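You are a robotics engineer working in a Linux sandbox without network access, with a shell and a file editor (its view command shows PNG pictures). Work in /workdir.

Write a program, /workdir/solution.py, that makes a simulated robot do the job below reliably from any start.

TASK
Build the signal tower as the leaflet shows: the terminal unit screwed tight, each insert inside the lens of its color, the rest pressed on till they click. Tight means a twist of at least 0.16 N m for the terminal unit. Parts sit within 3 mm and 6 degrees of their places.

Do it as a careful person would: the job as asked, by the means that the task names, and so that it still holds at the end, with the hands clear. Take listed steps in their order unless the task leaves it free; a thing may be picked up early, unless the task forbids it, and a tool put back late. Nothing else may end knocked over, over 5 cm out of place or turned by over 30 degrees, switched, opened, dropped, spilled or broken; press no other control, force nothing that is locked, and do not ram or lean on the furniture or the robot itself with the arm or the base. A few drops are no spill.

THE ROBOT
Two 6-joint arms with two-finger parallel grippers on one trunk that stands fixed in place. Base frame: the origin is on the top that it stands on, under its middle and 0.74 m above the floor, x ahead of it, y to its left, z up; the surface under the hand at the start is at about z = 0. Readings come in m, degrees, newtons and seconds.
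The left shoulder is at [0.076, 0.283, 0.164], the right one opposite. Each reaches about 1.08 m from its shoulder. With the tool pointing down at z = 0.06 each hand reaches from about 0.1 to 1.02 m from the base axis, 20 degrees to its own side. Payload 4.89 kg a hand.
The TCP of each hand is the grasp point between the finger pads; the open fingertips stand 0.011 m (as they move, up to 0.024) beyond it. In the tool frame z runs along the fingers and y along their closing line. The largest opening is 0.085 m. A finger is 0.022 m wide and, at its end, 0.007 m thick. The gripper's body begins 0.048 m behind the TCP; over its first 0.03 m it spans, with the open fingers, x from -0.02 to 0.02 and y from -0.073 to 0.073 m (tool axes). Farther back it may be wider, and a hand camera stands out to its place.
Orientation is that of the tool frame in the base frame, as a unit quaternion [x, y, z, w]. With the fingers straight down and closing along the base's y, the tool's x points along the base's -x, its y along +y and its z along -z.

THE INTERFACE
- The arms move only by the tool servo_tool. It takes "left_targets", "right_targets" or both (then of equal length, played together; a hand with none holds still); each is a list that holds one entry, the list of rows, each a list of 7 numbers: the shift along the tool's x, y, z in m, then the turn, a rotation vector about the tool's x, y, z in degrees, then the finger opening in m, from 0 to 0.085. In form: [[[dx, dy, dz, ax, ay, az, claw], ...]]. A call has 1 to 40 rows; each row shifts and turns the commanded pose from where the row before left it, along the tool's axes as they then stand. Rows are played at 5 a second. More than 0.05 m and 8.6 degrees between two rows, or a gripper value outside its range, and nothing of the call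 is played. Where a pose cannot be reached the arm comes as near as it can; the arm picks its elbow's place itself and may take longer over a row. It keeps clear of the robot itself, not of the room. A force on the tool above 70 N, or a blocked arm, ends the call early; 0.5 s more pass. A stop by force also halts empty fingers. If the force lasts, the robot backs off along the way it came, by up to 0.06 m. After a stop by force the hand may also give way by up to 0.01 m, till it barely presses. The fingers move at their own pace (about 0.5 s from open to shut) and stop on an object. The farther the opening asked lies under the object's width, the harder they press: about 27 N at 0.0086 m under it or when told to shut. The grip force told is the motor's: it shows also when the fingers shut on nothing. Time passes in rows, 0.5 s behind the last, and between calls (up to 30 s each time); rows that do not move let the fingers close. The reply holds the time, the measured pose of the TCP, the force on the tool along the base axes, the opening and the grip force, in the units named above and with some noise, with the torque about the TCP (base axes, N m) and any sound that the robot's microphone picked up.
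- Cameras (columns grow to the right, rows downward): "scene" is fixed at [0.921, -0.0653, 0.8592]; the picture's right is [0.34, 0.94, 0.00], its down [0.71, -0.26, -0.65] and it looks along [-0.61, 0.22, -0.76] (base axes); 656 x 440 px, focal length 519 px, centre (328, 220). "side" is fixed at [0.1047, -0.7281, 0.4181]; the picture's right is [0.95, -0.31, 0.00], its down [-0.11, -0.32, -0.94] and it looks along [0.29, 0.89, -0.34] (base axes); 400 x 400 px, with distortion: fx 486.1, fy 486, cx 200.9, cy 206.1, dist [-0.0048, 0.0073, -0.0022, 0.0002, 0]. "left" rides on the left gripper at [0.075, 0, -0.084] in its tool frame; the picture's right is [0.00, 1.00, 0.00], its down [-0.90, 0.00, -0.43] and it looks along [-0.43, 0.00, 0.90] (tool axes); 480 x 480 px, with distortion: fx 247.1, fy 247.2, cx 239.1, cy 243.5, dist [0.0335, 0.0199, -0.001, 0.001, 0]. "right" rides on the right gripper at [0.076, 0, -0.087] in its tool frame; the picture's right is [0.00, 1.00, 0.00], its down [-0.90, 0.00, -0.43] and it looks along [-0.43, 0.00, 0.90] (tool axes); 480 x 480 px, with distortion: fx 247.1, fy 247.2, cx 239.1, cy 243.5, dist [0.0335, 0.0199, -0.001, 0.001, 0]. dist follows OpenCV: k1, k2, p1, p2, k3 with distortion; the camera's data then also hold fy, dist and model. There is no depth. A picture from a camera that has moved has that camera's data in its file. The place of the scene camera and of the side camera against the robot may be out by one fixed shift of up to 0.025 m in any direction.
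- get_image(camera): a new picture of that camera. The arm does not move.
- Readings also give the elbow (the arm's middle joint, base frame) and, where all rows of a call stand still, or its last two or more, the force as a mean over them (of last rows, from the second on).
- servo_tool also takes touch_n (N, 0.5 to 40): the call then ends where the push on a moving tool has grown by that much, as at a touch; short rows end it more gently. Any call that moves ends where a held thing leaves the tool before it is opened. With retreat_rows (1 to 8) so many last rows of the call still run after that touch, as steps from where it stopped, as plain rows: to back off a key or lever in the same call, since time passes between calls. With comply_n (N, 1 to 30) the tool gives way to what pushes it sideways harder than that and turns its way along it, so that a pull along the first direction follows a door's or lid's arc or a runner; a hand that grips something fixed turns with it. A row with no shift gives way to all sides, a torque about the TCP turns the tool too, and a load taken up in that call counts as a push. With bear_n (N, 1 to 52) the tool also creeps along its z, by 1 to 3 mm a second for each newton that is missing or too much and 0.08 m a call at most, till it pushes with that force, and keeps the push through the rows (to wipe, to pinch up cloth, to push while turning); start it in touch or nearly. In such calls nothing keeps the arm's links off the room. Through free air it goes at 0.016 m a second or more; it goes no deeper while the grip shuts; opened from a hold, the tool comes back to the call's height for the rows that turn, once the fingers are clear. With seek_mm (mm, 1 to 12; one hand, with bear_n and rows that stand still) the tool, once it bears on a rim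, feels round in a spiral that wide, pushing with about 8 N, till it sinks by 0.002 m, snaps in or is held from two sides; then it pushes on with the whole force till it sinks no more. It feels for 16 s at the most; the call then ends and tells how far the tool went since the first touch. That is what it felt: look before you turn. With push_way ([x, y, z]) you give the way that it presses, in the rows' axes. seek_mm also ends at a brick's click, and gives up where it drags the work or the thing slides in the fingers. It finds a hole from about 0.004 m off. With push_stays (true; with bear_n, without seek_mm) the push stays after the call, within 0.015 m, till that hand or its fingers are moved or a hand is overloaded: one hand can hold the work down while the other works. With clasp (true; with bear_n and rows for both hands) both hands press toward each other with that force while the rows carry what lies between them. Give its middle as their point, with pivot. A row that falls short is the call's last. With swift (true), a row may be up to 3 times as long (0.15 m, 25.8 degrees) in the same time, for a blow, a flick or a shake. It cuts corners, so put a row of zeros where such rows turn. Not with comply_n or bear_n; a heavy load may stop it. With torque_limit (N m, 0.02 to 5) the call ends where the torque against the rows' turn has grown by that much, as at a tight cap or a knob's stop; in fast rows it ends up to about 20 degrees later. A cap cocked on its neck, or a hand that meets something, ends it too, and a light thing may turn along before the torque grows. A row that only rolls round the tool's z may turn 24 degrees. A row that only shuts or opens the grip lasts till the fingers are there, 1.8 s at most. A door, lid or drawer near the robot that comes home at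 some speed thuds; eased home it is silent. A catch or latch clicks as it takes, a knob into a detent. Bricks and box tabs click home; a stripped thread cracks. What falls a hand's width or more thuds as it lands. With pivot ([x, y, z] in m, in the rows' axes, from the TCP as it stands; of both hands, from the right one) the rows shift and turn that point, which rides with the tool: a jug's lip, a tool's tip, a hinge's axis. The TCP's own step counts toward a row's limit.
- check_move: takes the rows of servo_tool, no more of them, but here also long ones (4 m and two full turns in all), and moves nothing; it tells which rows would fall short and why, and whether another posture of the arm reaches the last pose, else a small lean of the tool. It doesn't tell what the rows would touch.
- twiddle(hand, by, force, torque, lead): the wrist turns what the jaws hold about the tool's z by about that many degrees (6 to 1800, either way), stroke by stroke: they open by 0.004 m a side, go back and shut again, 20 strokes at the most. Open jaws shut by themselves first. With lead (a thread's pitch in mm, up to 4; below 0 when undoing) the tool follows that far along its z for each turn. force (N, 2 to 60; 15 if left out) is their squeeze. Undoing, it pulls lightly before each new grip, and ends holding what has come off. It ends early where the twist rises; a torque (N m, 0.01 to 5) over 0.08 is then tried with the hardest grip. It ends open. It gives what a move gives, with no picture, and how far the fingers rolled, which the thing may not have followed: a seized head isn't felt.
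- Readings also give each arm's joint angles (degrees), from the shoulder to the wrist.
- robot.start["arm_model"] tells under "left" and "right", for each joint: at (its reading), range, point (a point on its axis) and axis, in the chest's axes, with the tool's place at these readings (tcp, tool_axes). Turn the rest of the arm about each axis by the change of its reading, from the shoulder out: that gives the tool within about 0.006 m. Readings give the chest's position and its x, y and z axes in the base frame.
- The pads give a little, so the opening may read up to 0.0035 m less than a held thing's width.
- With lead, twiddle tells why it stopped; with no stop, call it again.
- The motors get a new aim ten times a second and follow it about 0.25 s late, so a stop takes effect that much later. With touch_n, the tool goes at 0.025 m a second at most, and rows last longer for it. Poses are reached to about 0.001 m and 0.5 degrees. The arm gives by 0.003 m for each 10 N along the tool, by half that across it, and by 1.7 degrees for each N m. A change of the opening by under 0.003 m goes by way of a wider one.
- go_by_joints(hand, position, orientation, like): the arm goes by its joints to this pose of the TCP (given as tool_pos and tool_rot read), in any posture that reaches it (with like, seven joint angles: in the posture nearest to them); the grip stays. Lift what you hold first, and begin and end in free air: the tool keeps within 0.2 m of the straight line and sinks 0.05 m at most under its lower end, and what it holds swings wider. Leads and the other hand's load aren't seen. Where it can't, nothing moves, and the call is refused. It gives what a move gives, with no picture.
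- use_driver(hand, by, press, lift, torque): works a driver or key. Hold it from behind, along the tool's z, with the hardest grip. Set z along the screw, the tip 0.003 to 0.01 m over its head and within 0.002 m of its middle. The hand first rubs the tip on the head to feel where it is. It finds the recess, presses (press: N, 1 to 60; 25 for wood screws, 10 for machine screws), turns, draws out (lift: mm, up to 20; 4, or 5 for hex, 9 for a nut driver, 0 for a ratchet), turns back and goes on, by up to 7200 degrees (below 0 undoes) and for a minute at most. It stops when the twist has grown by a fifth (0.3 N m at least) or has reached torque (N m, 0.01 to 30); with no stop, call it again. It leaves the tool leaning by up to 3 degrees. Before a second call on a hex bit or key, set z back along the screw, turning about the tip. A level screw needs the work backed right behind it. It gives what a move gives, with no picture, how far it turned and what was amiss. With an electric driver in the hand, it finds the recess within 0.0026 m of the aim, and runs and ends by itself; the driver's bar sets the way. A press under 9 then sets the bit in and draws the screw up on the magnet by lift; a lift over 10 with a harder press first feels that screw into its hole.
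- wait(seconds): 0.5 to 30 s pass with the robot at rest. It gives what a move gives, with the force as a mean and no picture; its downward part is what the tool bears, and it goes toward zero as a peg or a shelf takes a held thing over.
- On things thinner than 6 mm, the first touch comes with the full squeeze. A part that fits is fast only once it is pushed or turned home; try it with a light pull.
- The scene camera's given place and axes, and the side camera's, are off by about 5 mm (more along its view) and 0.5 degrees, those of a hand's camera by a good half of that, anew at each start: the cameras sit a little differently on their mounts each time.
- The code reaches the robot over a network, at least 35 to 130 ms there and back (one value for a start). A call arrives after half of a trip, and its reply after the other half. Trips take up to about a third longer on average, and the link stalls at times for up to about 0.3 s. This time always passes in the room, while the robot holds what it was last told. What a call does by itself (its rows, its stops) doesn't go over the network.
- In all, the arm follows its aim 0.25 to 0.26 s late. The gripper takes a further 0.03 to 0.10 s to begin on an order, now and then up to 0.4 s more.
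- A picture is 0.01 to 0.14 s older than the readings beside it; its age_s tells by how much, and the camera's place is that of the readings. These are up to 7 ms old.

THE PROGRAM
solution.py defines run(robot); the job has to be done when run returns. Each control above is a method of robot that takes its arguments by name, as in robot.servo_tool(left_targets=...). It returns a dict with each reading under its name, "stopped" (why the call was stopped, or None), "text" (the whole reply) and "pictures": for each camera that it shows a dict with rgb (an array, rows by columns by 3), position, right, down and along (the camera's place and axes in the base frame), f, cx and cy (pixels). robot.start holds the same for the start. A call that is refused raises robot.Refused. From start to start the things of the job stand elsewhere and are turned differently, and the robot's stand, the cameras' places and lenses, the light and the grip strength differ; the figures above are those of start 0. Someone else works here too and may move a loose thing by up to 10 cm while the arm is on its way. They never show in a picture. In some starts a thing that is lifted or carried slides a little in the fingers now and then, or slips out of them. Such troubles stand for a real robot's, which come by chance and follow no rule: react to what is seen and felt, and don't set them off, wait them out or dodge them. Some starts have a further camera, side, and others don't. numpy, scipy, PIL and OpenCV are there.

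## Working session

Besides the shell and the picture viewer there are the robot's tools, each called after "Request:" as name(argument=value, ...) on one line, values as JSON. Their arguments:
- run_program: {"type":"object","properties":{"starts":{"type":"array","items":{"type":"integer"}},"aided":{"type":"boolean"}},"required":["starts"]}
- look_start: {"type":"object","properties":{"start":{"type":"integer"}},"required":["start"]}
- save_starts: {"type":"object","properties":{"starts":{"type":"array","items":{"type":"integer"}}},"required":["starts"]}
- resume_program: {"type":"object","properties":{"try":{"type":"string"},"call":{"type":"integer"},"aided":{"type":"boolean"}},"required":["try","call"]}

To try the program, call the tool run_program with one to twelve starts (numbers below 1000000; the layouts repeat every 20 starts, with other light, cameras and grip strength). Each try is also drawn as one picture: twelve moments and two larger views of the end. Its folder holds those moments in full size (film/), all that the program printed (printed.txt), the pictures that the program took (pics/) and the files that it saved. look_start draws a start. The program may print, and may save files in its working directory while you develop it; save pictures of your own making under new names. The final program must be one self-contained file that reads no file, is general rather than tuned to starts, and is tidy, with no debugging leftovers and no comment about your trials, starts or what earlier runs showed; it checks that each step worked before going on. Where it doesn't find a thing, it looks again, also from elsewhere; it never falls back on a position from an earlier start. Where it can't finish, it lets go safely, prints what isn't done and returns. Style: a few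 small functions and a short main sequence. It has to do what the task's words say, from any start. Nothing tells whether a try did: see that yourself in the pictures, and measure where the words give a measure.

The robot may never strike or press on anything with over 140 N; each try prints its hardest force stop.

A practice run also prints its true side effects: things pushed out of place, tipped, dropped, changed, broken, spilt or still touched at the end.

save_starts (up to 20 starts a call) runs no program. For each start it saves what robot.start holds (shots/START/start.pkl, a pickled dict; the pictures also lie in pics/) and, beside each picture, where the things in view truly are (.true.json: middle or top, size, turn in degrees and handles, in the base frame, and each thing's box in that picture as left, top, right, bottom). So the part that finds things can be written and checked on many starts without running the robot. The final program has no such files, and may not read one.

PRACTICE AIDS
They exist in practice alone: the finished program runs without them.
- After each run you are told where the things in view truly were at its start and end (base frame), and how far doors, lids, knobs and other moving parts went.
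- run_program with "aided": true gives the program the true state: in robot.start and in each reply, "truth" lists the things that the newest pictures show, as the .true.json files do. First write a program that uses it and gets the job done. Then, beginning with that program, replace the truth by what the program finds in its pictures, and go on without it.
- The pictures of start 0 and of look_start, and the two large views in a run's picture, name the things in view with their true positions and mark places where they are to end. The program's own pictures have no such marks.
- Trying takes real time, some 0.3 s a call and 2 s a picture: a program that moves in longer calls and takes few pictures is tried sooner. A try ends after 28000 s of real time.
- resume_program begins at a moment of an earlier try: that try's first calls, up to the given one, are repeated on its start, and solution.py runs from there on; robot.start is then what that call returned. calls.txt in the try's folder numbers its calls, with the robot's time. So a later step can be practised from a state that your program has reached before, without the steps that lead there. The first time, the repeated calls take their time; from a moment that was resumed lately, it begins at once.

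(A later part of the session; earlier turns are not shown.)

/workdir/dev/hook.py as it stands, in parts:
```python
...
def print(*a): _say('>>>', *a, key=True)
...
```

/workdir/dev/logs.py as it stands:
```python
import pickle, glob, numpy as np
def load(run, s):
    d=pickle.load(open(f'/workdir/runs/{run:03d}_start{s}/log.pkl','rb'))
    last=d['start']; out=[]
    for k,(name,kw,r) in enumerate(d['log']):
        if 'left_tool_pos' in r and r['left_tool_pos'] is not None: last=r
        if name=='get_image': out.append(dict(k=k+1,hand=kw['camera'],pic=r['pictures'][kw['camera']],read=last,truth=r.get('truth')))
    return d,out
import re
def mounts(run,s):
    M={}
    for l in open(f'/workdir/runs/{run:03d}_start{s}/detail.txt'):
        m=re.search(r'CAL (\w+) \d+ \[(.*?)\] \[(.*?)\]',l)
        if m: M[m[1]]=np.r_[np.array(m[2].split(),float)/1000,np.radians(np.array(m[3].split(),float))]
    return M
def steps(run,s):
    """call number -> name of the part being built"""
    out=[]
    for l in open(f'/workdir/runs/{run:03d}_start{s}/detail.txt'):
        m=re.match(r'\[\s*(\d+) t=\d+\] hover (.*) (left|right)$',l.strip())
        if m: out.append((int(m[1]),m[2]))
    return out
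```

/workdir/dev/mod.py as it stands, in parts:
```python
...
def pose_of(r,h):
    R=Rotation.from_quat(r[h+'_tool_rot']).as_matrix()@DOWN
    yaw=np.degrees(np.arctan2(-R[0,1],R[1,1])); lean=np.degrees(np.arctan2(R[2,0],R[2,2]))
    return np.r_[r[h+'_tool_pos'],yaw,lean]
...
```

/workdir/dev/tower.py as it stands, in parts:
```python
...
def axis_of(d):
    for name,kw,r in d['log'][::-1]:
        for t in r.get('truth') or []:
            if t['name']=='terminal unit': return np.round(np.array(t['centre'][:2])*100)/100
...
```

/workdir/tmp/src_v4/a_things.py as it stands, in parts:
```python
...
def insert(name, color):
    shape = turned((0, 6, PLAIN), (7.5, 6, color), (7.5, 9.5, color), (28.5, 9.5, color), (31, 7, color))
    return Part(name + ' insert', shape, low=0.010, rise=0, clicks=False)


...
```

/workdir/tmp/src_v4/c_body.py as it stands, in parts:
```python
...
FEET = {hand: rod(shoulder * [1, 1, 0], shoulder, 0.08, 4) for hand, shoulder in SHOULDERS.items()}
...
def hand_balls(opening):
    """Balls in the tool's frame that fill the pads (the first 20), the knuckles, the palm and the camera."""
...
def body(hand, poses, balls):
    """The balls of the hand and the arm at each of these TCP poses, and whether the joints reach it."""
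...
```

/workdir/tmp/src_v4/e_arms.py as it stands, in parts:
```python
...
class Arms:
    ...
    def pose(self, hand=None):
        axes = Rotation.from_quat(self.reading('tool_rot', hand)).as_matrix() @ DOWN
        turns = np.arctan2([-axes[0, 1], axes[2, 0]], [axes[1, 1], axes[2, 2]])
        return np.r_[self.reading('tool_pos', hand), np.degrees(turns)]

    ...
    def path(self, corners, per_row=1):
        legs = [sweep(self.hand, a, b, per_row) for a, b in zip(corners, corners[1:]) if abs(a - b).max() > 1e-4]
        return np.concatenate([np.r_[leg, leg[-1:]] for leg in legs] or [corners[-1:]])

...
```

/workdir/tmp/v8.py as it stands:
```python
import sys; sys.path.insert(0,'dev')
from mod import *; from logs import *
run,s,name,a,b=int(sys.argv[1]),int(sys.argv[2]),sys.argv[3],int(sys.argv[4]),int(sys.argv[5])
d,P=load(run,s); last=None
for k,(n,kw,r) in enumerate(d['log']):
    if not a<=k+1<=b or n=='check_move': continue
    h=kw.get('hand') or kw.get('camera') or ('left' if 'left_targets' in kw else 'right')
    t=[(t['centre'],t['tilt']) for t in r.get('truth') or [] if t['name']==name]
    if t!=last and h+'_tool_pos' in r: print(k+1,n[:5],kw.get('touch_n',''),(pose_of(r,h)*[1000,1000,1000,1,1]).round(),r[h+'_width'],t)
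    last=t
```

```bash
cd /workdir && cat > tmp/k1.py <<'E'
import sys; sys.path.insert(0,'dev')
from logs import *; from tower import axis_of
for f in sorted(glob.glob('/workdir/runs/0*_start*')):
    run=int(f.split('/')[-1][:3]); s=int(f.split('start')[-1])
    if run<12: continue
    try: d,P=load(run,s)
    except Exception as e: continue
    a=axis_of(d)
    if a is None: continue
    last={}; out=[]
    for k,(n,kw,r) in enumerate(d['log']):
        if n=='check_move': continue
        for t in r.get('truth') or []:
            if t['name']=='led insert' and np.hypot(*(np.array(t['centre'][:2])-a))<0.025:
                z=t['centre'][2]
                for lvl in (0.082,0.126,0.170):
                    if abs(z-lvl)<0.004:
                        if lvl in last and abs(t['tilt']-last[lvl])>=3: out.append((k+1,n[:5],kw.get('touch_n'),lvl,last[lvl],t['tilt']))
                        last[lvl]=t['tilt']
    print(run,s,dict(last),out,flush=True) if out or max(list(last.values())+[0])>2 else None
E
python3 tmp/k1.py 2>&1 | cut -c1-250
```

```text
19 0 {0.082: 0, 0.126: 0, 0.17: 0} [(212, 'servo', None, 0.126, 0, 4)]
19 10 {0.082: 0, 0.126: 1, 0.17: 1} [(213, 'servo', None, 0.126, 0, 3), (237, 'servo', None, 0.126, 3, 0)]
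19 11 {0.082: 0, 0.126: 1, 0.17: 1} [(237, 'servo', None, 0.126, 0, 3), (330, 'servo', None, 0.126, 0, 3), (330, 'servo', None, 0.17, 0, 3)]
19 13 {0.082: 0, 0.126: 0, 0.17: 0} [(215, 'servo', None, 0.126, 0, 4)]
19 14 {0.082: 0, 0.126: 0, 0.17: 0} [(240, 'servo', None, 0.126, 0, 4), (286, 'servo', None, 0.126, 4, 1)]
19 15 {0.082: 0, 0.126: 1, 0.17: 1} [(264, 'servo', None, 0.126, 0, 3)]
19 16 {0.082: 0, 0.17: 0, 0.126: 0} [(213, 'servo', None, 0.126, 0, 4), (237, 'servo', None, 0.126, 4, 1)]
19 17 {0.082: 0, 0.126: 0, 0.17: 1} [(213, 'servo', None, 0.126, 0, 4)]
19 18 {0.082: 0, 0.126: 1, 0.17: 1} [(217, 'servo', None, 0.126, 0, 4), (292, 'servo', None, 0.126, 0, 3), (292, 'servo', None, 0.17, 0, 3)]
19 19 {0.082: 0, 0.126: 1, 0.17: 1} [(213, 'servo', None, 0.126, 0, 3), (237, 'servo', None, 0.126, 3, 0), (287, 'servo', None, 0.126, 0, 3), (287, 'servo', None, 0.17, 0, 3)]
19 5 {0.082: 0, 0.126: 0, 0.17: 0} [(223, 'servo', None, 0.126, 0, 3), (250, 'servo', None, 0.126, 3, 0)]
20 17 {0.082: 0, 0.126: 3, 0.17: 3} [(290, 'servo', None, 0.17, 0, 3), (307, 'servo', None, 0.126, 1, 4), (307, 'servo', None, 0.17, 1, 4), (324, 'servo', None, 0.17, 2, 5)]
21 12 {0.082: 0, 0.126: 0, 0.17: 0} [(328, 'servo', None, 0.126, 0, 3), (328, 'servo', None, 0.17, 0, 3)]
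21 17 {0.082: 0, 0.126: 1, 0.17: 1} [(283, 'servo', None, 0.126, 0, 5), (283, 'servo', None, 0.17, 0, 5), (400, 'servo', None, 0.126, 0, 3), (400, 'servo', None, 0.17, 0, 3), (452, 'servo', None, 0.126, 0, 3), (452, 'servo', None, 0.17, 0, 3)]
21 4 {0.082: 0, 0.126: 0, 0.17: 0} [(343, 'servo', None, 0.126, 0, 3), (343, 'servo', None, 0.17, 0, 3), (395, 'servo', None, 0.126, 0, 3), (395, 'servo', None, 0.17, 0, 3)]
21 9 {0.082: 0, 0.126: 0, 0.17: 0} [(131, 'servo', None, 0.082, 0, 4), (132, 'servo', None, 0.082, 4, 0), (316, 'servo', None, 0.17, 1, 4), (342, 'servo', None, 0.126, 0, 3), (342, 'servo', None, 0.17, 0, 3), (394, 'servo', None, 0.126, 0, 3), (394, 
28 105 {0.126: 0, 0.082: 0, 0.17: 24} [(247, 'servo', 3, 0.17, 1, 25)]
```

```bash
cd /workdir && python3 - <<'E'
import sys; sys.path.insert(0,'dev')
from logs import *; import cv2
d,P=load(28,105)
ims=[p['pic']['rgb'] for p in P if p['k'] in (201,256,259,281)]
print([p['k'] for p in P])
cv2.imwrite('tmp/a.png',np.vstack([np.hstack(ims[:2]),np.hstack(ims[2:])])[...,::-1])
E
```

```text
[11, 14, 17, 20, 23, 26, 29, 32, 35, 41, 44, 47, 50, 53, 56, 59, 62, 65, 68, 73, 97, 102, 121, 126, 143, 151, 156, 179, 184, 201, 210, 215, 234, 239, 256, 259, 264, 281, 289, 294, 303, 308, 325]
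```

View /workdir/tmp/a.png

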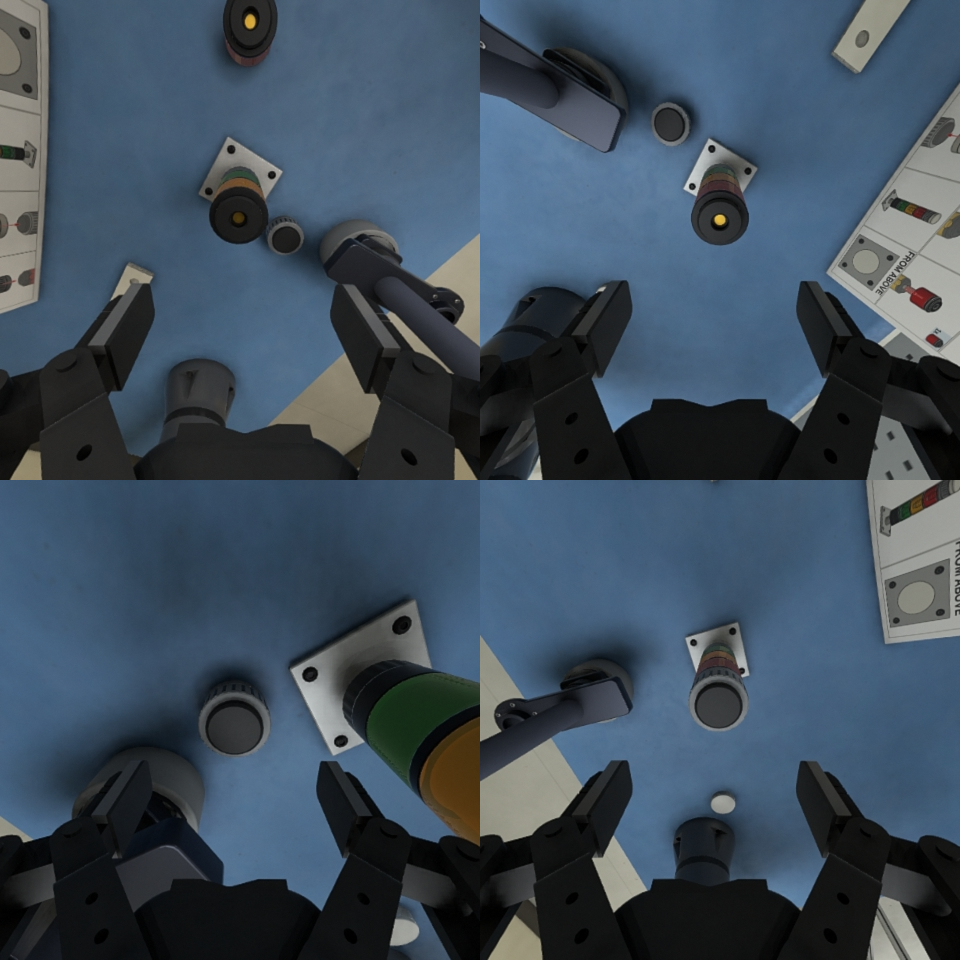

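```bash
cd /workdir && cat > tmp/k2.py <<'E'
import sys; sys.path.insert(0,'dev')
from logs import *; from scipy.spatial.transform import Rotation as R
import pickle
rows=[]
for f in sorted(glob.glob('/workdir/runs/02[2-8]_start*')):
    run=int(f.split('/')[-1][:3]); s=int(f.split('start')[-1])
    try: d,P=load(run,s)
    except Exception as e: continue
    last=d['start']; prev=None
    for k,(n,kw,r) in enumerate(d['log']):
        if n=='servo_tool':
            h='left' if 'left_targets' in kw else 'right'
            p=np.array(last[h+'_tool_pos']); q=R.from_quat(last[h+'_tool_rot']); p0=p.copy()
            rr=np.array(kw[h+'_targets'][0])
            for row in rr:
                p=p+q.apply(row[:3]); q=q*R.from_rotvec(row[3:6],degrees=True)
            e=np.array(r[h+'_tool_pos'])-p
            rows.append(dict(run=run,s=s,k=k+1,h=h,n=len(rr),move=p-p0,e=e,touch=kw.get('touch_n'),stop=r['stopped'],goal=p,t=r['t'],dt=r['t']-last['t'],j=np.array(r[h+'_joint angles']),j0=np.array(last[h+'_joint angles']),step=np.linalg.norm(rr[:,:3],axis=1).max(),w=r[h+'_width'],er=(q.inv()*R.from_quat(r[h+'_tool_rot'])).as_rotvec(degrees=True)))
        if r.get('left_tool_pos') is not None: last=r
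pickle.dump(rows,open('tmp/moves.pkl','wb')); print(len(rows))
E
python3 tmp/k2.py; python3 - <<'E'
import pickle,numpy as np
np.set_printoptions(suppress=True,precision=2,linewidth=200)
rows=pickle.load(open('/workdir/tmp/moves.pkl','rb'))
def st(name,f):
    x=[r for r in rows if f(r)]; e=np.array([r['e'] for r in x])*1000
    print(name,len(x),'mean',e.mean(0),'sd',e.std(0),'lat pct',np.percentile(np.hypot(e[:,0],e[:,1]),[50,90,99,100]))
    return x
vert=lambda r: np.hypot(*r['move'][:2])<0.005 and r['move'][2]<-0.01
st('first feel',lambda r:vert(r) and r['touch']==3 and not r['stop'])
x=st('last feel',lambda r:vert(r) and r['touch']==3 and r['stop'] and r['step']<0.0011)
st('last feel 7',lambda r:vert(r) and r['touch']==7 and r['stop'] and r['step']<0.0011)
st('pick feel',lambda r:vert(r) and r['touch']==5 and not r['stop'])
st('plain down',lambda r:vert(r) and not r['touch'])
st('slow',lambda r: r['move'][2]<-0.004 and not r['touch'] and r['step']<0.0016)
st('tiny',lambda r: 0<np.linalg.norm(r['move'])<0.003 and not r['touch'])
st('grip',lambda r: np.linalg.norm(r['move'])==0 and not r['touch'])
E
```

```text
12471
first feel 264 mean [0.07 0.04 0.07] sd [0.92 0.84 0.98] lat pct [0.95 1.96 2.85 3.3 ]
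last feel 166 mean [0.09 0.03 9.06] sd [0.6  0.47 3.46] lat pct [0.58 1.15 1.79 2.86]
last feel 7 150 mean [0.14 0.04 9.51] sd [0.48 0.47 3.23] lat pct [0.56 1.01 1.51 2.22]
pick feel 562 mean [ 0.05 -0.07  0.46] sd [0.9  0.94 4.18] lat pct [1.01 2.07 3.05 3.94]
plain down 1079 mean [0.02 0.03 1.9 ] sd [ 0.85  0.81 15.77] lat pct [0.87 1.86 2.98 3.86]
slow 503 mean [0.1  0.02 0.02] sd [0.76 0.77 0.82] lat pct [0.83 1.69 2.66 3.72]
tiny 1112 mean [ 0.02  0.01 -0.03] sd [0.46 0.46 0.47] lat pct [0.56 0.96 1.38 1.79]
grip 1759 mean [ 0.   -0.02 -0.02] sd [0.33 0.38 0.64] lat pct [0.1  0.76 1.52 8.95]
```

```bash
cd /workdir && cat tmp/j1.py; python3 tmp/j1.py 28 103 280 300 2>&1 | cut -c1-330
```

```text
import sys; sys.path.insert(0,'dev')
from mod import *; from logs import *
run,s,a,b=map(int,sys.argv[1:5]); d,P=load(run,s)
for k,(n,kw,r) in enumerate(d['log']):
    if not a<=k+1<=b or n=='get_image': continue
    h=kw.get('hand') or ('left' if 'left_targets' in kw else 'right')
    if n=='check_move': print(k+1,'check',r['text'][:400]); continue
    print(k+1,n[:5],len(kw.get(h+'_targets',[[]])[0]),kw.get('touch_n',''),(pose_of(r,h)*[1000,1000,1000,1,1]).round(),r[h+'_joint angles'],[l[:500] for l in r['text'].split('\n') if 'reach' in l or 'blocked' in l])
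280 servo 7 10 [131. 302.  80.  75.  45.] [56.7, -16.5, 0.0, 149.1, 99.0, 122.2, 141.4] []
281 servo 4  [131. 302. 155.  75.  45.] [56.8, -26.4, 0.0, 141.0, 81.2, 122.1, 141.4] []
282 check every row is in reach
283 servo 9  [133. 304. 104. 135.  45.] [24.5, -15.5, 0.0, 141.6, 82.5, 104.1, 165.5] []
285 servo 1  [132. 304. 104. 135.  45.] [24.6, -15.5, 0.0, 141.6, 82.6, 104.1, 165.5] []
286 servo 1  [130. 304.  82. 135.  45.] [24.9, -13.1, 0.0, 144.0, 87.6, 103.9, 165.8] []
287 servo 11 5 [133. 305.  27. 135.  45.] [24.7, -3.0, 0.0, 148.2, 102.2, 104.3, 165.2] []
288 servo 1  [130. 305.  28. 135.  45.] [24.9, -3.5, 0.0, 148.4, 101.9, 104.2, 165.4] []
290 servo 1  [131. 305.  28. 135.  45.] [24.9, -3.3, 0.0, 148.3, 101.7, 104.2, 165.3] []
291 servo 7 15 [130. 305.  35. 135.  44.] [24.6, -5.6, 0.0, 148.1, 100.0, 104.0, 165.0] []
292 servo 1  [131. 306.  35. 135.  45.] [24.4, -5.1, 0.0, 148.0, 99.8, 104.2, 164.9] []
293 servo 4  [131. 307. 112. 135.  45.] [24.5, -17.7, 0.0, 141.2, 80.6, 104.4, 165.2] []
294 servo 8  [130. 306. 135. 135.  45.] [24.6, -20.0, 0.0, 138.8, 75.7, 104.4, 165.4] ["left hand out of reach, approached as far as the arm can: row 2 (row 2: the arm would meet the robot's body; short by 0.021 m and 0.0 degrees)"]
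295 servo 7 10 [140. 310. 139. 135.  45.] [22.9, -19.6, 0.0, 138.0, 75.6, 105.5, 164.2] []
296 servo 4  [141. 309. 214. 135.  45.] [23.3, -24.4, 0.0, 128.9, 61.7, 105.3, 164.4] []
297 check every row is in reach
298 servo 7  [197. 221. 295. 123.   0.] [21.7, -42.2, 0.0, 123.6, 81.0, 90.0, 144.3] []
300 check left hand would fall short: row 12 (row 12: the arm would meet the robot's body; short by 0.058 m and 0.0 degrees; no clear posture reaches the last pose from here; it does with the tool turned by [5.0, 9.0, 11.0] degrees about the base axes)
```

```bash
cd /workdir && python3 tmp/j1.py 28 103 262 280 2>&1 | cut -c1-330; python3 tmp/j1.py 28 103 300 335 2>&1 | cut -c1-330;  python3 tmp/v8.py 28 103 buzzer 240 330 | cut -c1-200
```

```text
262 check every row is in reach
263 servo 5  [143. 136. 293.  68.   0.] [67.7, 7.6, 0.0, 89.7, 97.4, 90.0, -0.3] []
265 check every row is in reach
266 servo 14  [281. 207. 294. 168.   0.] [58.9, 22.1, 0.0, 71.1, 93.1, 89.9, -108.8] []
268 check every row is in reach
269 servo 40  [ 276. -858.  295.  -27.    0.] [-79.8, -2.6, 0.0, 100.2, 97.7, 89.7, -53.0] []
270 servo 25  [-250. -635.  381. -145.    0.] [-166.1, -18.5, 0.0, 100.3, 81.7, 89.9, -21.2] []
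271 check left hand would fall short: row 22, 23, 24 (row 22: the arm would meet the robot's body; short by 0.051 m and 0.0 degrees; no clear posture reaches the last pose from here; it does with the tool turned by [-11.0, 24.0, 15.0] degrees about the base axes)
272 check every row is in reach
273 servo 40  [120. 300. 221.  75.  45.] [59.1, -29.6, 0.0, 132.2, 67.3, 120.7, 144.0] []
274 servo 4  [119. 299. 106.  75.  45.] [58.8, -20.8, 0.0, 146.1, 91.0, 120.4, 143.5] []
276 servo 1  [119. 299. 106.  75.  44.] [58.8, -21.0, 0.0, 146.2, 91.1, 120.4, 143.4] []
277 servo 1  [123. 299.  81.  75.  45.] [58.6, -16.1, 0.0, 148.4, 97.5, 121.1, 143.4] []
278 servo 11 5 [124. 300.  78.  75.  45.] [58.4, -15.8, 0.0, 149.0, 98.7, 121.2, 143.0] ["left hand out of reach, approached as far as the arm can: row 2 (row 2: the arm would meet the robot's body; short by 0.005 m and 0.0 degrees)"]
279 servo 3  [124. 300.  78.  75.  45.] [58.4, -15.9, 0.0, 149.0, 98.7, 121.2, 143.0] ["left hand out of reach, approached as far as the arm can: row 1 (row 1: the arm would meet the robot's body; short by 0.018 m and 0.0 degrees)"]
280 servo 7 10 [131. 302.  80.  75.  45.] [56.7, -16.5, 0.0, 149.1, 99.0, 122.2, 141.4] []
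300 check left hand would fall short: row 12 (row 12: the arm would meet the robot's body; short by 0.058 m and 0.0 degrees; no clear posture reaches the last pose from here; it does with the tool turned by [5.0, 9.0, 11.0] degrees about the base axes)
301 check every row is in reach
302 servo 10  [116. 298. 102.  75.  45.] [60.0, -19.8, 0.0, 146.2, 91.4, 120.1, 144.5] []
304 servo 1  [116. 298. 102.  75.  45.] [60.0, -19.8, 0.0, 146.2, 91.5, 120.1, 144.4] []
305 servo 1  [118. 300.  81.  75.  45.] [59.2, -16.3, 0.0, 148.5, 97.1, 120.5, 143.9] []
306 servo 11 5 [119. 300.  75.  75.  45.] [59.1, -15.5, 0.0, 149.2, 98.9, 120.5, 143.7] ["left hand out of reach, approached as far as the arm can: row 2 (row 2: the arm would meet the robot's body; short by 0.004 m and 0.0 degrees)"]
307 servo 2  [119. 298.  27.  75.  45.] [59.2, -4.8, 0.0, 152.6, 112.6, 120.2, 144.4] []
309 servo 1  [118. 298.  28.  75.  45.] [59.2, -4.8, 0.0, 152.6, 112.5, 120.2, 144.2] []
310 servo 7 15 [119. 299.  37.  75.  45.] [59.1, -7.6, 0.0, 152.2, 110.0, 120.4, 144.3] []
311 servo 3  [119. 299.  37.  75.  45.] [59.2, -7.6, 0.0, 152.2, 110.0, 120.4, 144.3] ["left hand out of reach, approached as far as the arm can: row 1 (row 1: the arm would meet the robot's body; short by 0.025 m and 0.0 degrees)"]
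312 servo 7 10 [122. 300.  37.  75.  45.] [58.6, -7.6, 0.0, 152.3, 110.3, 120.7, 143.8] []
313 servo 3  [122. 300.  37.  75.  45.] [58.6, -7.6, 0.0, 152.3, 110.3, 120.7, 143.8] ["left hand out of reach, approached as far as the arm can: row 1 (row 1: the arm would meet the robot's body; short by 0.025 m and 0.0 degrees)"]
314 servo 7 10 [122. 300.  37.  75.  45.] [58.6, -7.6, 0.0, 152.3, 110.3, 120.7, 143.8] []
315 servo 3  [122. 300.  37.  75.  45.] [58.6, -7.6, 0.0, 152.3, 110.3, 120.7, 143.8] ["left hand out of reach, approached as far as the arm can: row 1 (row 1: the arm would meet the robot's body; short by 0.025 m and 0.0 degrees)"]
316 servo 7 10 [122. 300.  37.  75.  45.] [58.6, -7.6, 0.0, 152.3, 110.3, 120.7, 143.8] []
317 servo 3  [122. 300.  37.  75.  45.] [58.6, -7.6, 0.0, 152.3, 110.3, 120.7, 143.8] ["left hand out of reach, approached as far as the arm can: row 1 (row 1: the arm would meet the robot's body; short by 0.025 m and 0.0 degrees)"]
318 servo 7 10 [122. 300.  37.  75.  45.] [58.6, -7.6, 0.0, 152.3, 110.3, 120.7, 143.8] []
319 servo 3  [122. 300.  37.  75.  45.] [58.6, -7.6, 0.0, 152.3, 110.3, 120.7, 143.8] ["left hand out of reach, approached as far as the arm can: row 1 (row 1: the arm would meet the robot's body; short by 0.025 m and 0.0 degrees)"]
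320 servo 7 10 [122. 300.  37.  75.  45.] [58.6, -7.6, 0.0, 152.3, 110.3, 120.7, 143.8] []
321 servo 3  [122. 300.  37.  75.  45.] [58.6, -7.6, 0.0, 152.3, 110.3, 120.7, 143.8] ["left hand out of reach, approached as far as the arm can: row 1 (row 1: the arm would meet the robot's body; short by 0.025 m and 0.0 degrees)"]
322 servo 7 10 [122. 300.  37.  75.  45.] [58.6, -7.6, 0.0, 152.3, 110.3, 120.7, 143.8] []
323 servo 3  [122. 300.  37.  75.  45.] [58.6, -7.6, 0.0, 152.3, 110.3, 120.7, 143.8] ["left hand out of reach, approached as far as the arm can: row 1 (row 1: the arm would meet the robot's body; short by 0.025 m and 0.0 degrees)"]
324 servo 7 10 [124. 300.  37.  75.  45.] [58.1, -7.4, 0.0, 152.4, 110.6, 121.0, 143.4] []
325 servo 3  [124. 300.  37.  75.  45.] [58.1, -7.4, 0.0, 152.4, 110.6, 121.0, 143.4] ["left hand out of reach, approached as far as the arm can: row 1 (row 1: the arm would meet the robot's body; short by 0.025 m and 0.0 degrees)"]
326 servo 7 10 [124. 300.  37.  75.  45.] [58.1, -7.4, 0.0, 152.4, 110.6, 121.0, 143.4] []
327 servo 3  [124. 300.  37.  75.  45.] [58.1, -7.4, 0.0, 152.4, 110.6, 121.0, 143.4] ["left hand out of reach, approached as far as the arm can: row 1 (row 1: the arm would meet the robot's body; short by 0.024 m and 0.0 degrees)"]
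328 servo 7 10 [124. 300.  37.  75.  45.] [58.1, -7.4, 0.0, 152.4, 110.6, 121.0, 143.4] []
329 servo 3  [124. 300.  37.  75.  45.] [58.1, -7.4, 0.0, 152.4, 110.6, 121.0, 143.4] ["left hand out of reach, approached as far as the arm can: row 1 (row 1: the arm would meet the robot's body; short by 0.024 m and 0.0 degrees)"]
330 servo 7 10 [125. 299.  38.  75.  45.] [58.0, -7.5, 0.0, 152.3, 110.5, 121.0, 143.3] []
331 servo 4  [125. 299.  38.  75.  45.] [58.0, -7.5, 0.0, 152.3, 110.5, 121.0, 143.3] ["left hand out of reach, approached as far as the arm can: row 1 (row 1: the arm would meet the robot's body; short by 0.019 m and 0.0 degrees)"]
332 servo 7 10 [125. 299.  38.  75.  45.] [58.0, -7.5, 0.0, 152.3, 110.5, 121.0, 143.3] []
333 servo 4  [125. 299.  38.  75.  45.] [58.0, -7.5, 0.0, 152.3, 110.5, 121.0, 143.3] ["left hand out of reach, approached as far as the arm can: row 1 (row 1: the arm would meet the robot's body; short by 0.019 m and 0.0 degrees)"]
334 servo 7 10 [125. 299.  38.  75.  45.] [58.0, -7.5, 0.0, 152.3, 110.5, 121.0, 143.3] []
335 servo 4  [125. 299.  38.  75.  45.] [58.0, -7.5, 0.0, 152.3, 110.5, 121.0, 143.3] ["left hand out of reach, approached as far as the arm can: row 1 (row 1: the arm would meet the robot's body; short by 0.019 m and 0.0 degrees)"]
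240 servo  [308. -52. 195.  45.   0.] 0.077 [([0.181, 0.233, 0.019], 0)]
257 servo  [181. 232.  26.  75.  -0.] 0.0538 [([0.181, 0.232, 0.019], 0)]
258 servo 15 [180. 233.  37.  75.  -0.] 0.0538 [([0.18, 0.233, 0.03], 1)]
259 servo  [180. 233. 111.  75.   0.] 0.0003 [([0.124, 0.31, 0.019], 180)]
290 servo  [131. 305.  28. 135.  45.] 0.0533 [([0.124, 0.311, 0.019], 180)]
291 servo 15 [130. 305.  35. 135.  44.] 0.0533 [([0.124, 0.311, 0.026], 179)]
292 servo  [131. 306.  35. 135.  45.] 0.0768 []
309 servo  [118. 298.  28.  75.  45.] 0.0539 [([0.121, 0.309, 0.019], 180)]
310 servo 15 [119. 299.  37.  75.  45.] 0.0539 [([0.122, 0.31, 0.028], 179)]
312 servo 10 [122. 300.  37.  75.  45.] 0.0539 [([0.124, 0.31, 0.028], 179)]
324 servo 10 [124. 300.  37.  75.  45.] 0.0539 [([0.127, 0.31, 0.028], 179)]
330 servo 10 [125. 299.  38.  75.  45.] 0.0539 [([0.127, 0.31, 0.029], 179)]
```

```bash
cd /workdir && cat dev/mod.py; cat > tmp/k3.py <<'E'
import sys; sys.path.insert(0,'dev')
from mod import *; from logs import *
import pickle
out=[]
for f in sorted(glob.glob('/workdir/runs/0*_start*')):
    run=int(f.split('/')[-1][:3]); s=int(f.split('start')[-1])
    if run<12: continue
    try: d,P=load(run,s)
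    except Exception as e: continue
    for k,(n,kw,r) in enumerate(d['log']):
        if n!='servo_tool': continue
        h='left' if 'left_targets' in kw else 'right'
        out.append((run,s,k+1,h,pose_of(r,h),r[h+'_width'],"robot's body" in r['text'],r[h+'_joint angles'],r['stopped'],kw.get('touch_n')))
pickle.dump(out,open('tmp/poses.pkl','wb')); print(len(out),sum(o[6] for o in out))
E
python3 tmp/k3.py
```

```text
import glob
exec(''.join(open(f).read() for f in sorted(glob.glob('/workdir/src/*.py'))), globals())
PAL=np.array([[0,0,0],[40,40,40],[170,170,170],[110,110,110],[255,255,255],[255,0,0],[255,170,0],[0,200,0],[255,0,255]],float)
def classimg(v):
    e=(v.evidence.astype(float)+100)/200
    im=(1-e[...,ANY,None])*np.array([60,110,200.])+sum(e[...,k,None]*PAL[k] for k in (DARK,LIGHT,RED,AMBER,GREEN))+e[...,WHITE,None]*85
    im[~v.usable]*=0.5
    return np.clip(im,0,255).astype(np.uint8)
def overlay(v,things,img=None,scale=1,col=(255,255,0)):
    im=cv2.resize((v.rgb if img is None else img),None,fx=scale,fy=scale,interpolation=cv2.INTER_CUBIC)
    for t,p in things:
        if p is None: continue
        px=(v.project(t.corners@frame(p).T+p[:3])+0.5)*scale-0.5
        for q in px:
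            cv2.polylines(im,[cv2.convexHull(np.round(q*16).astype(np.int32))],True,col,1,cv2.LINE_AA,4)
    return im
def sheet(ims,cols,out):
    H=max(i.shape[0] for i in ims); W=max(i.shape[1] for i in ims)
    ims=[cv2.copyMakeBorder(i,0,H-i.shape[0],0,W-i.shape[1],0) for i in ims]
    while len(ims)%cols: ims.append(np.zeros_like(ims[0]))
    cv2.imwrite(out,np.vstack([np.hstack(ims[k:k+cols]) for k in range(0,len(ims),cols)])[:,:,::-1])
def pose_of(r,h):
    R=Rotation.from_quat(r[h+'_tool_rot']).as_matrix()@DOWN
    yaw=np.degrees(np.arctan2(-R[0,1],R[1,1])); lean=np.degrees(np.arctan2(R[2,0],R[2,2]))
    return np.r_[r[h+'_tool_pos'],yaw,lean]
def view_of(e,mount=np.zeros(6)):
    return View(e['pic'],mount,np.concatenate([TRUNK,*FEET.values()]+[body(h,pose_of(e['read'],h)[None],hand_balls(e['read'][h+'_width']))[0][0] for h in SHOULDERS]))
19760 60
```

```bash
cd /workdir && cat > tmp/k4.py <<'E'
import sys; sys.path.insert(0,'dev')
from mod import *; import pickle
np.set_printoptions(suppress=True,precision=0,linewidth=200)
out=pickle.load(open('tmp/poses.pkl','rb'))
def own(h,pose,w):
    b=body(h,pose[None],hand_balls(w))[0][0]
    n=len(b)-19
    near=b[20:n+3]; far=np.r_[b[-6:],FEET[h]]
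    d=np.linalg.norm(near[:,None,:3]-far[None,:,:3],axis=2)-near[:,None,3]-far[None,:,3]
    i,j=np.unravel_index(d.argmin(),d.shape)
    return d.min(),i+20,j
res=[(own(o[3],o[4],o[5]),o) for o in out]
print('blocked:')
seen=set()
for (g,i,j),o in res:
    if o[6]:
        key=(o[0],o[1],tuple(np.round(o[4][:3]/0.01)))
        if key in seen: continue
        seen.add(key); print(o[:4],o[4]*[1000,1000,1000,1,1],'gap %.0f'%(g*1000),i,j,o[7][3])
g=np.array([r[0][0] for r in res]); print(np.percentile(g*1000,[0,0.1,0.5,1,2,5,10,50]))
print('least, free:'); seen=set()
for (g,i,j),o in sorted(res,key=lambda r:r[0][0]):
    if not o[6] and (o[0],o[1]) not in seen and len(seen)<25:
        seen.add((o[0],o[1])); print(o[:4],o[4]*[1000,1000,1000,1,1],'gap %.0f'%(g*1000),i,j,o[7][3],o[8])
E
python3 tmp/k4.py
```

```text
blocked:
(15, 5, 168, 'left') [198. 339.  52.   0. -30.] gap 2 33 0 150.7
(19, 11, 310, 'left') [238. 318.  54.  15. -15.] gap -1 33 0 153.4
(22, 11, 432, 'left') [239. 320.  47.  15. -15.] gap -1 33 0 154.1
(22, 16, 336, 'right') [ 231. -375.   48.  -30.  -30.] gap -1 33 0 150.4
(23, 5, 176, 'left') [200. 339.  38.  -0. -30.] gap 2 33 0 151.9
(25, 15, 121, 'left') [252. 261. 140.  60. -45.] gap 15 23 0 142.0
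(26, 12, 396, 'left') [262. 392. 101.  76. -15.] gap 7 33 0 150.9
(26, 13, 415, 'right') [ 316. -338.  111.  -88.  -53.] gap 14 20 0 145.3
(27, 14, 74, 'right') [ 250. -287.  114.  -14.   15.] gap 8 33 0 157.0
(27, 14, 79, 'right') [ 233. -303.   91.  -77.   -0.] gap 18 20 0 155.1
(27, 14, 84, 'right') [ 271. -362.  101.  -12.    0.] gap -1 33 0 153.0
(27, 14, 89, 'right') [ 253. -373.   88.   99.   -0.] gap 16 24 0 156.1
(27, 14, 94, 'right') [ 186. -250.   95.  111.   -0.] gap 17 23 0 154.4
(27, 14, 99, 'right') [ 249. -358.  100.   27.    0.] gap 16 23 0 154.4
(27, 14, 104, 'right') [ 195. -318.  110.   96.  -15.] gap 15 23 0 153.1
(27, 14, 109, 'right') [ 262. -372.  114.  118.  -30.] gap 8 34 1 158.6
(27, 9, 74, 'right') [ 221. -305.   85.  -54.   15.] gap 8 34 1 158.5
(27, 9, 79, 'right') [ 260. -416.  101.   99.   15.] gap 10 23 0 151.0
(28, 103, 278, 'left') [124. 300.  78.  75.  45.] gap 34 23 8 149.0
(28, 103, 294, 'left') [130. 306. 135. 135.  45.] gap 24 23 0 138.8
(28, 103, 306, 'left') [119. 300.  75.  75.  45.] gap 34 23 8 149.2
(28, 103, 311, 'left') [119. 299.  37.  75.  45.] gap 35 23 7 152.2
(28, 103, 340, 'left') [125. 299.  35.  75.  45.] gap 36 23 7 152.4
[ -1.   3.  12.  20.  25.  54.  96. 234.]
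least, free:
(24, 5, 334, 'left') [199. 339.  36.   0. -30.] gap 1 33 0 152.1 None
(28, 105, 155, 'left') [199. 340.  36.  -0. -30.] gap 2 33 0 152.2 None
(23, 5, 175, 'left') [200. 339.  38.  -0. -30.] gap 2 33 0 151.9 None
(24, 11, 179, 'right') [ 265. -438.   39.  -45.  -15.] gap 3 33 0 154.7 None
(19, 19, 252, 'right') [ 154. -308.   39.   30.  -30.] gap 3 33 0 153.3 None
(25, 11, 307, 'right') [ 266. -439.   50.  -45.  -15.] gap 3 33 0 153.5 None
(26, 19, 323, 'right') [ 155. -308.   40.   30.  -30.] gap 4 33 0 153.2 None
(15, 5, 170, 'left') [200. 339.  54.  -0. -30.] gap 4 33 0 150.3 None
(22, 11, 308, 'right') [ 266. -439.   38.  -45.  -15.] gap 4 33 0 154.7 None
(19, 11, 203, 'right') [ 266. -440.   37.  -45.  -15.] gap 4 33 0 154.8 None
(26, 11, 336, 'right') [ 267. -438.   50.  -45.  -15.] gap 5 33 0 153.3 None
(15, 7, 212, 'left') [186. 333.  36. -15. -30.] gap 9 33 0 152.6 None
(28, 107, 160, 'left') [188. 333.  37. -15. -30.] gap 9 33 0 152.5 None
(22, 16, 335, 'right') [ 231. -374.   84.  -30.  -30.] gap 9 33 0 146.5 None
(23, 7, 165, 'left') [188. 333.  36. -15. -30.] gap 10 33 0 152.6 None
(27, 14, 110, 'right') [ 272. -377.  117.  118.  -30.] gap 11 34 1 158.2 None
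(19, 15, 331, 'left') [187. 359.  28. -15. -30.] gap 11 33 0 154.9 None
(19, 5, 213, 'left') [231. 424.  37.  30. -30.] gap 12 33 0 150.9 None
(27, 9, 75, 'right') [ 233. -307.   88.  -54.   15.] gap 13 34 1 157.6 None
(26, 13, 413, 'right') [ 316. -338.  111.  -89.  -52.] gap 14 20 0 145.3 None
(23, 14, 158, 'right') [ 191. -366.   38.   15.  -30.] gap 14 33 9 153.8 None
(25, 15, 122, 'left') [252. 260. 150.  60. -45.] gap 15 23 0 140.7 None
(28, 101, 235, 'right') [ 222. -408.   39.  -15.  -30.] gap 15 33 0 151.4 None
(24, 1, 307, 'right') [ 223. -407.   40.  -15.  -30.] gap 16 33 0 151.1 None
(19, 16, 274, 'left') [209. 195.  24. -30.   0.] gap 19 34 1 156.8 None
```

```bash
cd /workdir && ls runs/028_start103/film; python3 - <<'E'
import sys; sys.path.insert(0,'dev')
from logs import *; import cv2
d,P=load(28,103)
for k in (287,290,291,292,310,311,312,313,314,316,324,330):
    n,kw,r=d['log'][k-1]; print(k,r['left_ft_force'],r['left_wrist_torque'],r['stopped'],r['t'])
ims=[p['pic']['rgb'] for p in P if p['k'] in (284,289,303,308)]
f=sorted(glob.glob('runs/028_start103/film/*.png'))[-1]; e=cv2.imread(f)[...,::-1]; print(e.shape)
e=cv2.resize(e,(960,int(960*e.shape[0]/e.shape[1])))
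cv2.imwrite('tmp/a.png',np.vstack([np.hstack(ims[1::2]),e])[...,::-1])
E
```

```text
00_0s.png
01_22s.png
02_50s.png
03_72s.png
04_100s.png
05_151s.png
06_254s.png
07_297s.png
08_367s.png
09_431s.png
10_538s.png
11_619s.png
287 [-0.4, 0.0, -0.7] [0.04, 0.04, 0.02] None 554.4
290 [-0.4, -0.9, 4.1] [0.01, 0.02, -0.02] None 557.0
291 [0.1, -0.8, -0.8] [0.0, -0.01, 0.02] stopped in row 7 (left hand): the force on the tool changed by as much as was asked; the commanded pose now lies on the row's line, as far along as the tool got 559.1
292 [0.3, 0.1, 0.2] [0.0, 0.01, 0.02] None 560.1
310 [2.1, -2.7, -2.0] [-0.01, 0.0, -0.01] None 579.9
311 [1.5, -2.7, -1.6] [-0.06, 0.01, -0.01] None 580.6
312 [-0.4, -0.2, -0.8] [-0.03, -0.03, 0.0] None 582.6
313 [0.6, 0.0, -0.3] [0.0, -0.01, -0.01] None 583.4
314 [-0.1, -1.1, -0.1] [0.0, -0.01, -0.02] None 585.3
316 [0.1, -0.4, -0.7] [-0.02, -0.01, -0.01] None 588.1
324 [-0.2, 0.8, -0.9] [0.0, -0.02, -0.01] None 599.0
330 [-0.6, 0.1, -0.7] [-0.03, 0.02, 0.01] None 607.2
(400, 640, 3)
```

View /workdir/tmp/a.png

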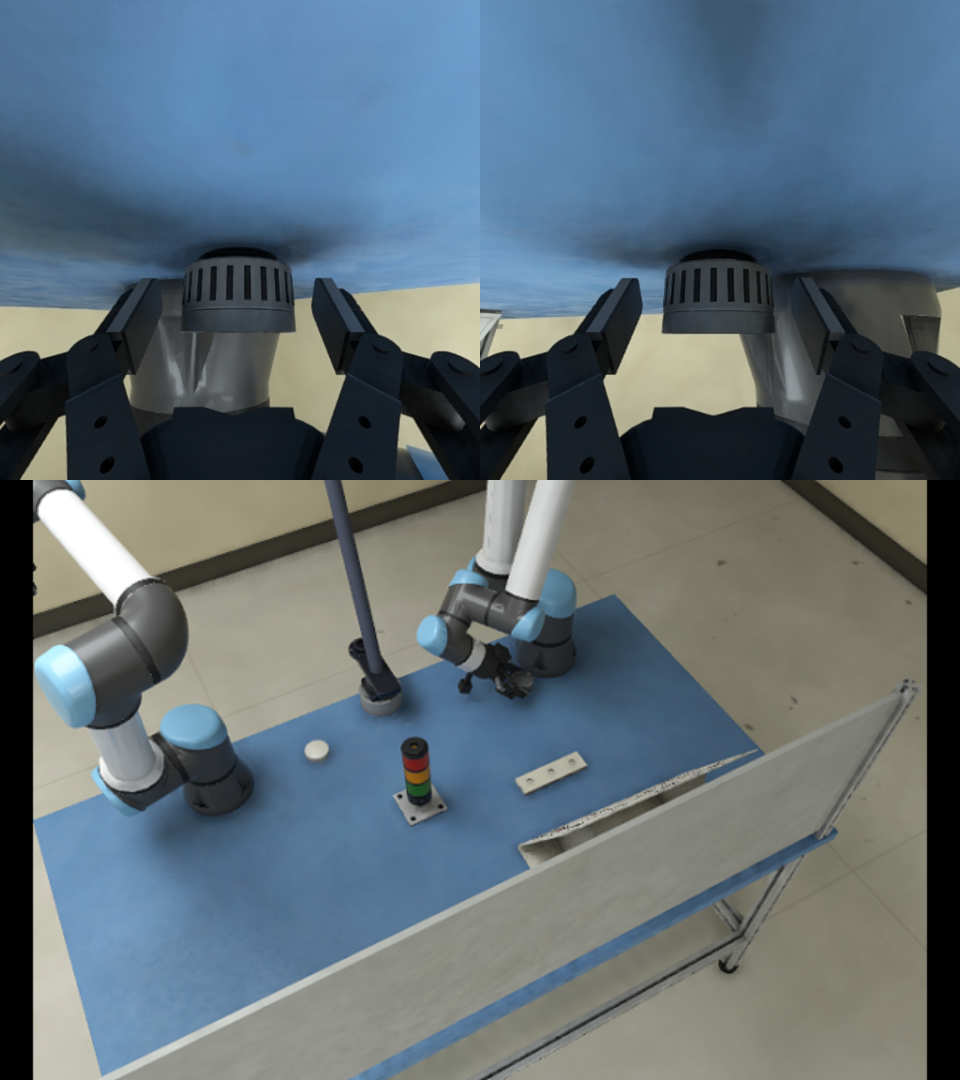

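```bash
cd /workdir && sed -i 's/near=b\[20:n+3\]/near=b[:n]/; s/i+20,j/i,j/' tmp/k4.py && python3 tmp/k4.py | cut -c1-100 | sed -n '18,50p'; cat tmp/g1.py; cat dev/exp8.py
```

```text
(27, 9, 74, 'right') [ 221. -305.   85.  -54.   15.] gap 44 33 0 158.5
(27, 9, 79, 'right') [ 260. -416.  101.   99.   15.] gap 10 23 0 151.0
(28, 103, 278, 'left') [124. 300.  78.  75.  45.] gap 19 5 7 149.0
(28, 103, 294, 'left') [130. 306. 135. 135.  45.] gap 15 5 0 138.8
(28, 103, 306, 'left') [119. 300.  75.  75.  45.] gap 17 5 7 149.2
(28, 103, 311, 'left') [119. 299.  37.  75.  45.] gap 22 5 7 152.2
(28, 103, 340, 'left') [125. 299.  35.  75.  45.] gap 21 5 7 152.4
[ -1.   3.  12.  20.  31.  78. 148. 290.]
least, free:
(24, 5, 334, 'left') [199. 339.  36.   0. -30.] gap 1 33 0 152.1 None
(28, 105, 155, 'left') [199. 340.  36.  -0. -30.] gap 2 33 0 152.2 None
(23, 5, 175, 'left') [200. 339.  38.  -0. -30.] gap 2 33 0 151.9 None
(24, 11, 179, 'right') [ 265. -438.   39.  -45.  -15.] gap 3 33 0 154.7 None
(19, 19, 252, 'right') [ 154. -308.   39.   30.  -30.] gap 3 33 0 153.3 None
(25, 11, 307, 'right') [ 266. -439.   50.  -45.  -15.] gap 3 33 0 153.5 None
(26, 19, 323, 'right') [ 155. -308.   40.   30.  -30.] gap 4 33 0 153.2 None
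(15, 5, 170, 'left') [200. 339.  54.  -0. -30.] gap 4 33 0 150.3 None
(22, 11, 308, 'right') [ 266. -439.   38.  -45.  -15.] gap 4 33 0 154.7 None
(19, 11, 203, 'right') [ 266. -440.   37.  -45.  -15.] gap 4 33 0 154.8 None
(26, 11, 336, 'right') [ 267. -438.   50.  -45.  -15.] gap 5 33 0 153.3 None
(15, 7, 212, 'left') [186. 333.  36. -15. -30.] gap 9 33 0 152.6 None
(28, 107, 160, 'left') [188. 333.  37. -15. -30.] gap 9 33 0 152.5 None
(22, 16, 335, 'right') [ 231. -374.   84.  -30.  -30.] gap 9 33 0 146.5 None
(23, 7, 165, 'left') [188. 333.  36. -15. -30.] gap 10 33 0 152.6 None
(19, 15, 331, 'left') [187. 359.  28. -15. -30.] gap 11 33 0 154.9 None
(19, 5, 213, 'left') [231. 424.  37.  30. -30.] gap 12 33 0 150.9 None
(27, 14, 85, 'right') [ 283. -365.  104.  -12.   -0.] gap 13 33 0 151.6 None
(26, 13, 413, 'right') [ 316. -338.  111.  -89.  -52.] gap 14 20 0 145.3 None
(23, 14, 158, 'right') [ 191. -366.   38.   15.  -30.] gap 14 33 9 153.8 None
(25, 15, 122, 'left') [252. 260. 150.  60. -45.] gap 15 23 0 140.7 None
(28, 101, 235, 'right') [ 222. -408.   39.  -15.  -30.] gap 15 33 0 151.4 None
(24, 1, 307, 'right') [ 223. -407.   40.  -15.  -30.] gap 16 33 0 151.1 None
(28, 103, 276, 'left') [119. 299. 106.  75.  44.] gap 17 5 8 146.2 None
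import sys; sys.path.insert(0,'dev')
from mod import *; from logs import *
class R: pass
def fake(run,s,k=-1):
    d,P=load(run,s); r=R(); r.start=[x[2] for x in d['log'][:k] if 'left_tool_pos' in x[2] and x[2]['left_tool_pos'] is not None][-1]
    b=Bench(); a=Arms(r,b); b.mat=(np.array([-0.05,-0.6]),np.array([0.75,0.6])); return a,b
if __name__=='__main__':
    a,b=fake(24,17,205); a.hand='left'
    b.leaflet.pose=np.array([0.652,0.291,0.133,-4,0]); b.plate.pose=np.array([0.31,0.05,0.022,0,0]); b.stand.pose=np.array([0.38,0.34,0.006,0,0])
    for p in b.parts[:3]: p.pose=b.seat(p); b.built.append(p)
    ins,lens=b.parts[3:5]; ins.pose=np.array([0.2166,0.2791,0.0095,65,90]); lens.pose=np.array([0.2505,0.229,0.0265,122,90])
    print([(round(c,1),h,p[3:].tolist()) for c,h,p in grasps(a,ins)])
    print([(round(c,1),h,p[3:].tolist()) for c,h,p in grasps(a,lens)])
    lens.pose=None
    print([(round(c,1),h,p[3:].tolist()) for c,h,p in grasps(a,ins)])

def _experiment(robot):
    bench = Bench(); arms = Arms(robot, bench); explore(arms)
    rng = np.random.default_rng(int(_time.time()*1000) % 100000)
    for n in range(10):
        side = np.sign(SHOULDERS[arms.hand][1])
        b = np.radians(rng.uniform(-60, 10)) * side
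        z = rng.uniform(0.085, 0.14)
        start = np.array([*(SHOULDERS[arms.hand][:2] + 0.31 * np.array([np.cos(b), np.sin(b)])), z, rng.uniform(-180, 180), rng.choice([0, -15, -30, 15])])
        if clearance(arms.hand, start[None], arms.load(), arms.blocks(arms.hand))[0] < 0.01 or not arms.travel(start): continue
        goal = start - [0.19 * np.cos(b), 0.19 * np.sin(b), 0, 0, 0]
        try:
            arms.go(goal, step=0.02)
        except Trouble as t:
            _say('stuck', t, np.round(arms.pose(), 3), arms.reading('joint angles'), key=True)
            for k in range(4):
                try:
                    arms.rise(); _say('free after', k + 1, key=True); break
                except Trouble as t: _say('   still', t, key=True)
    withdraw(arms)
```

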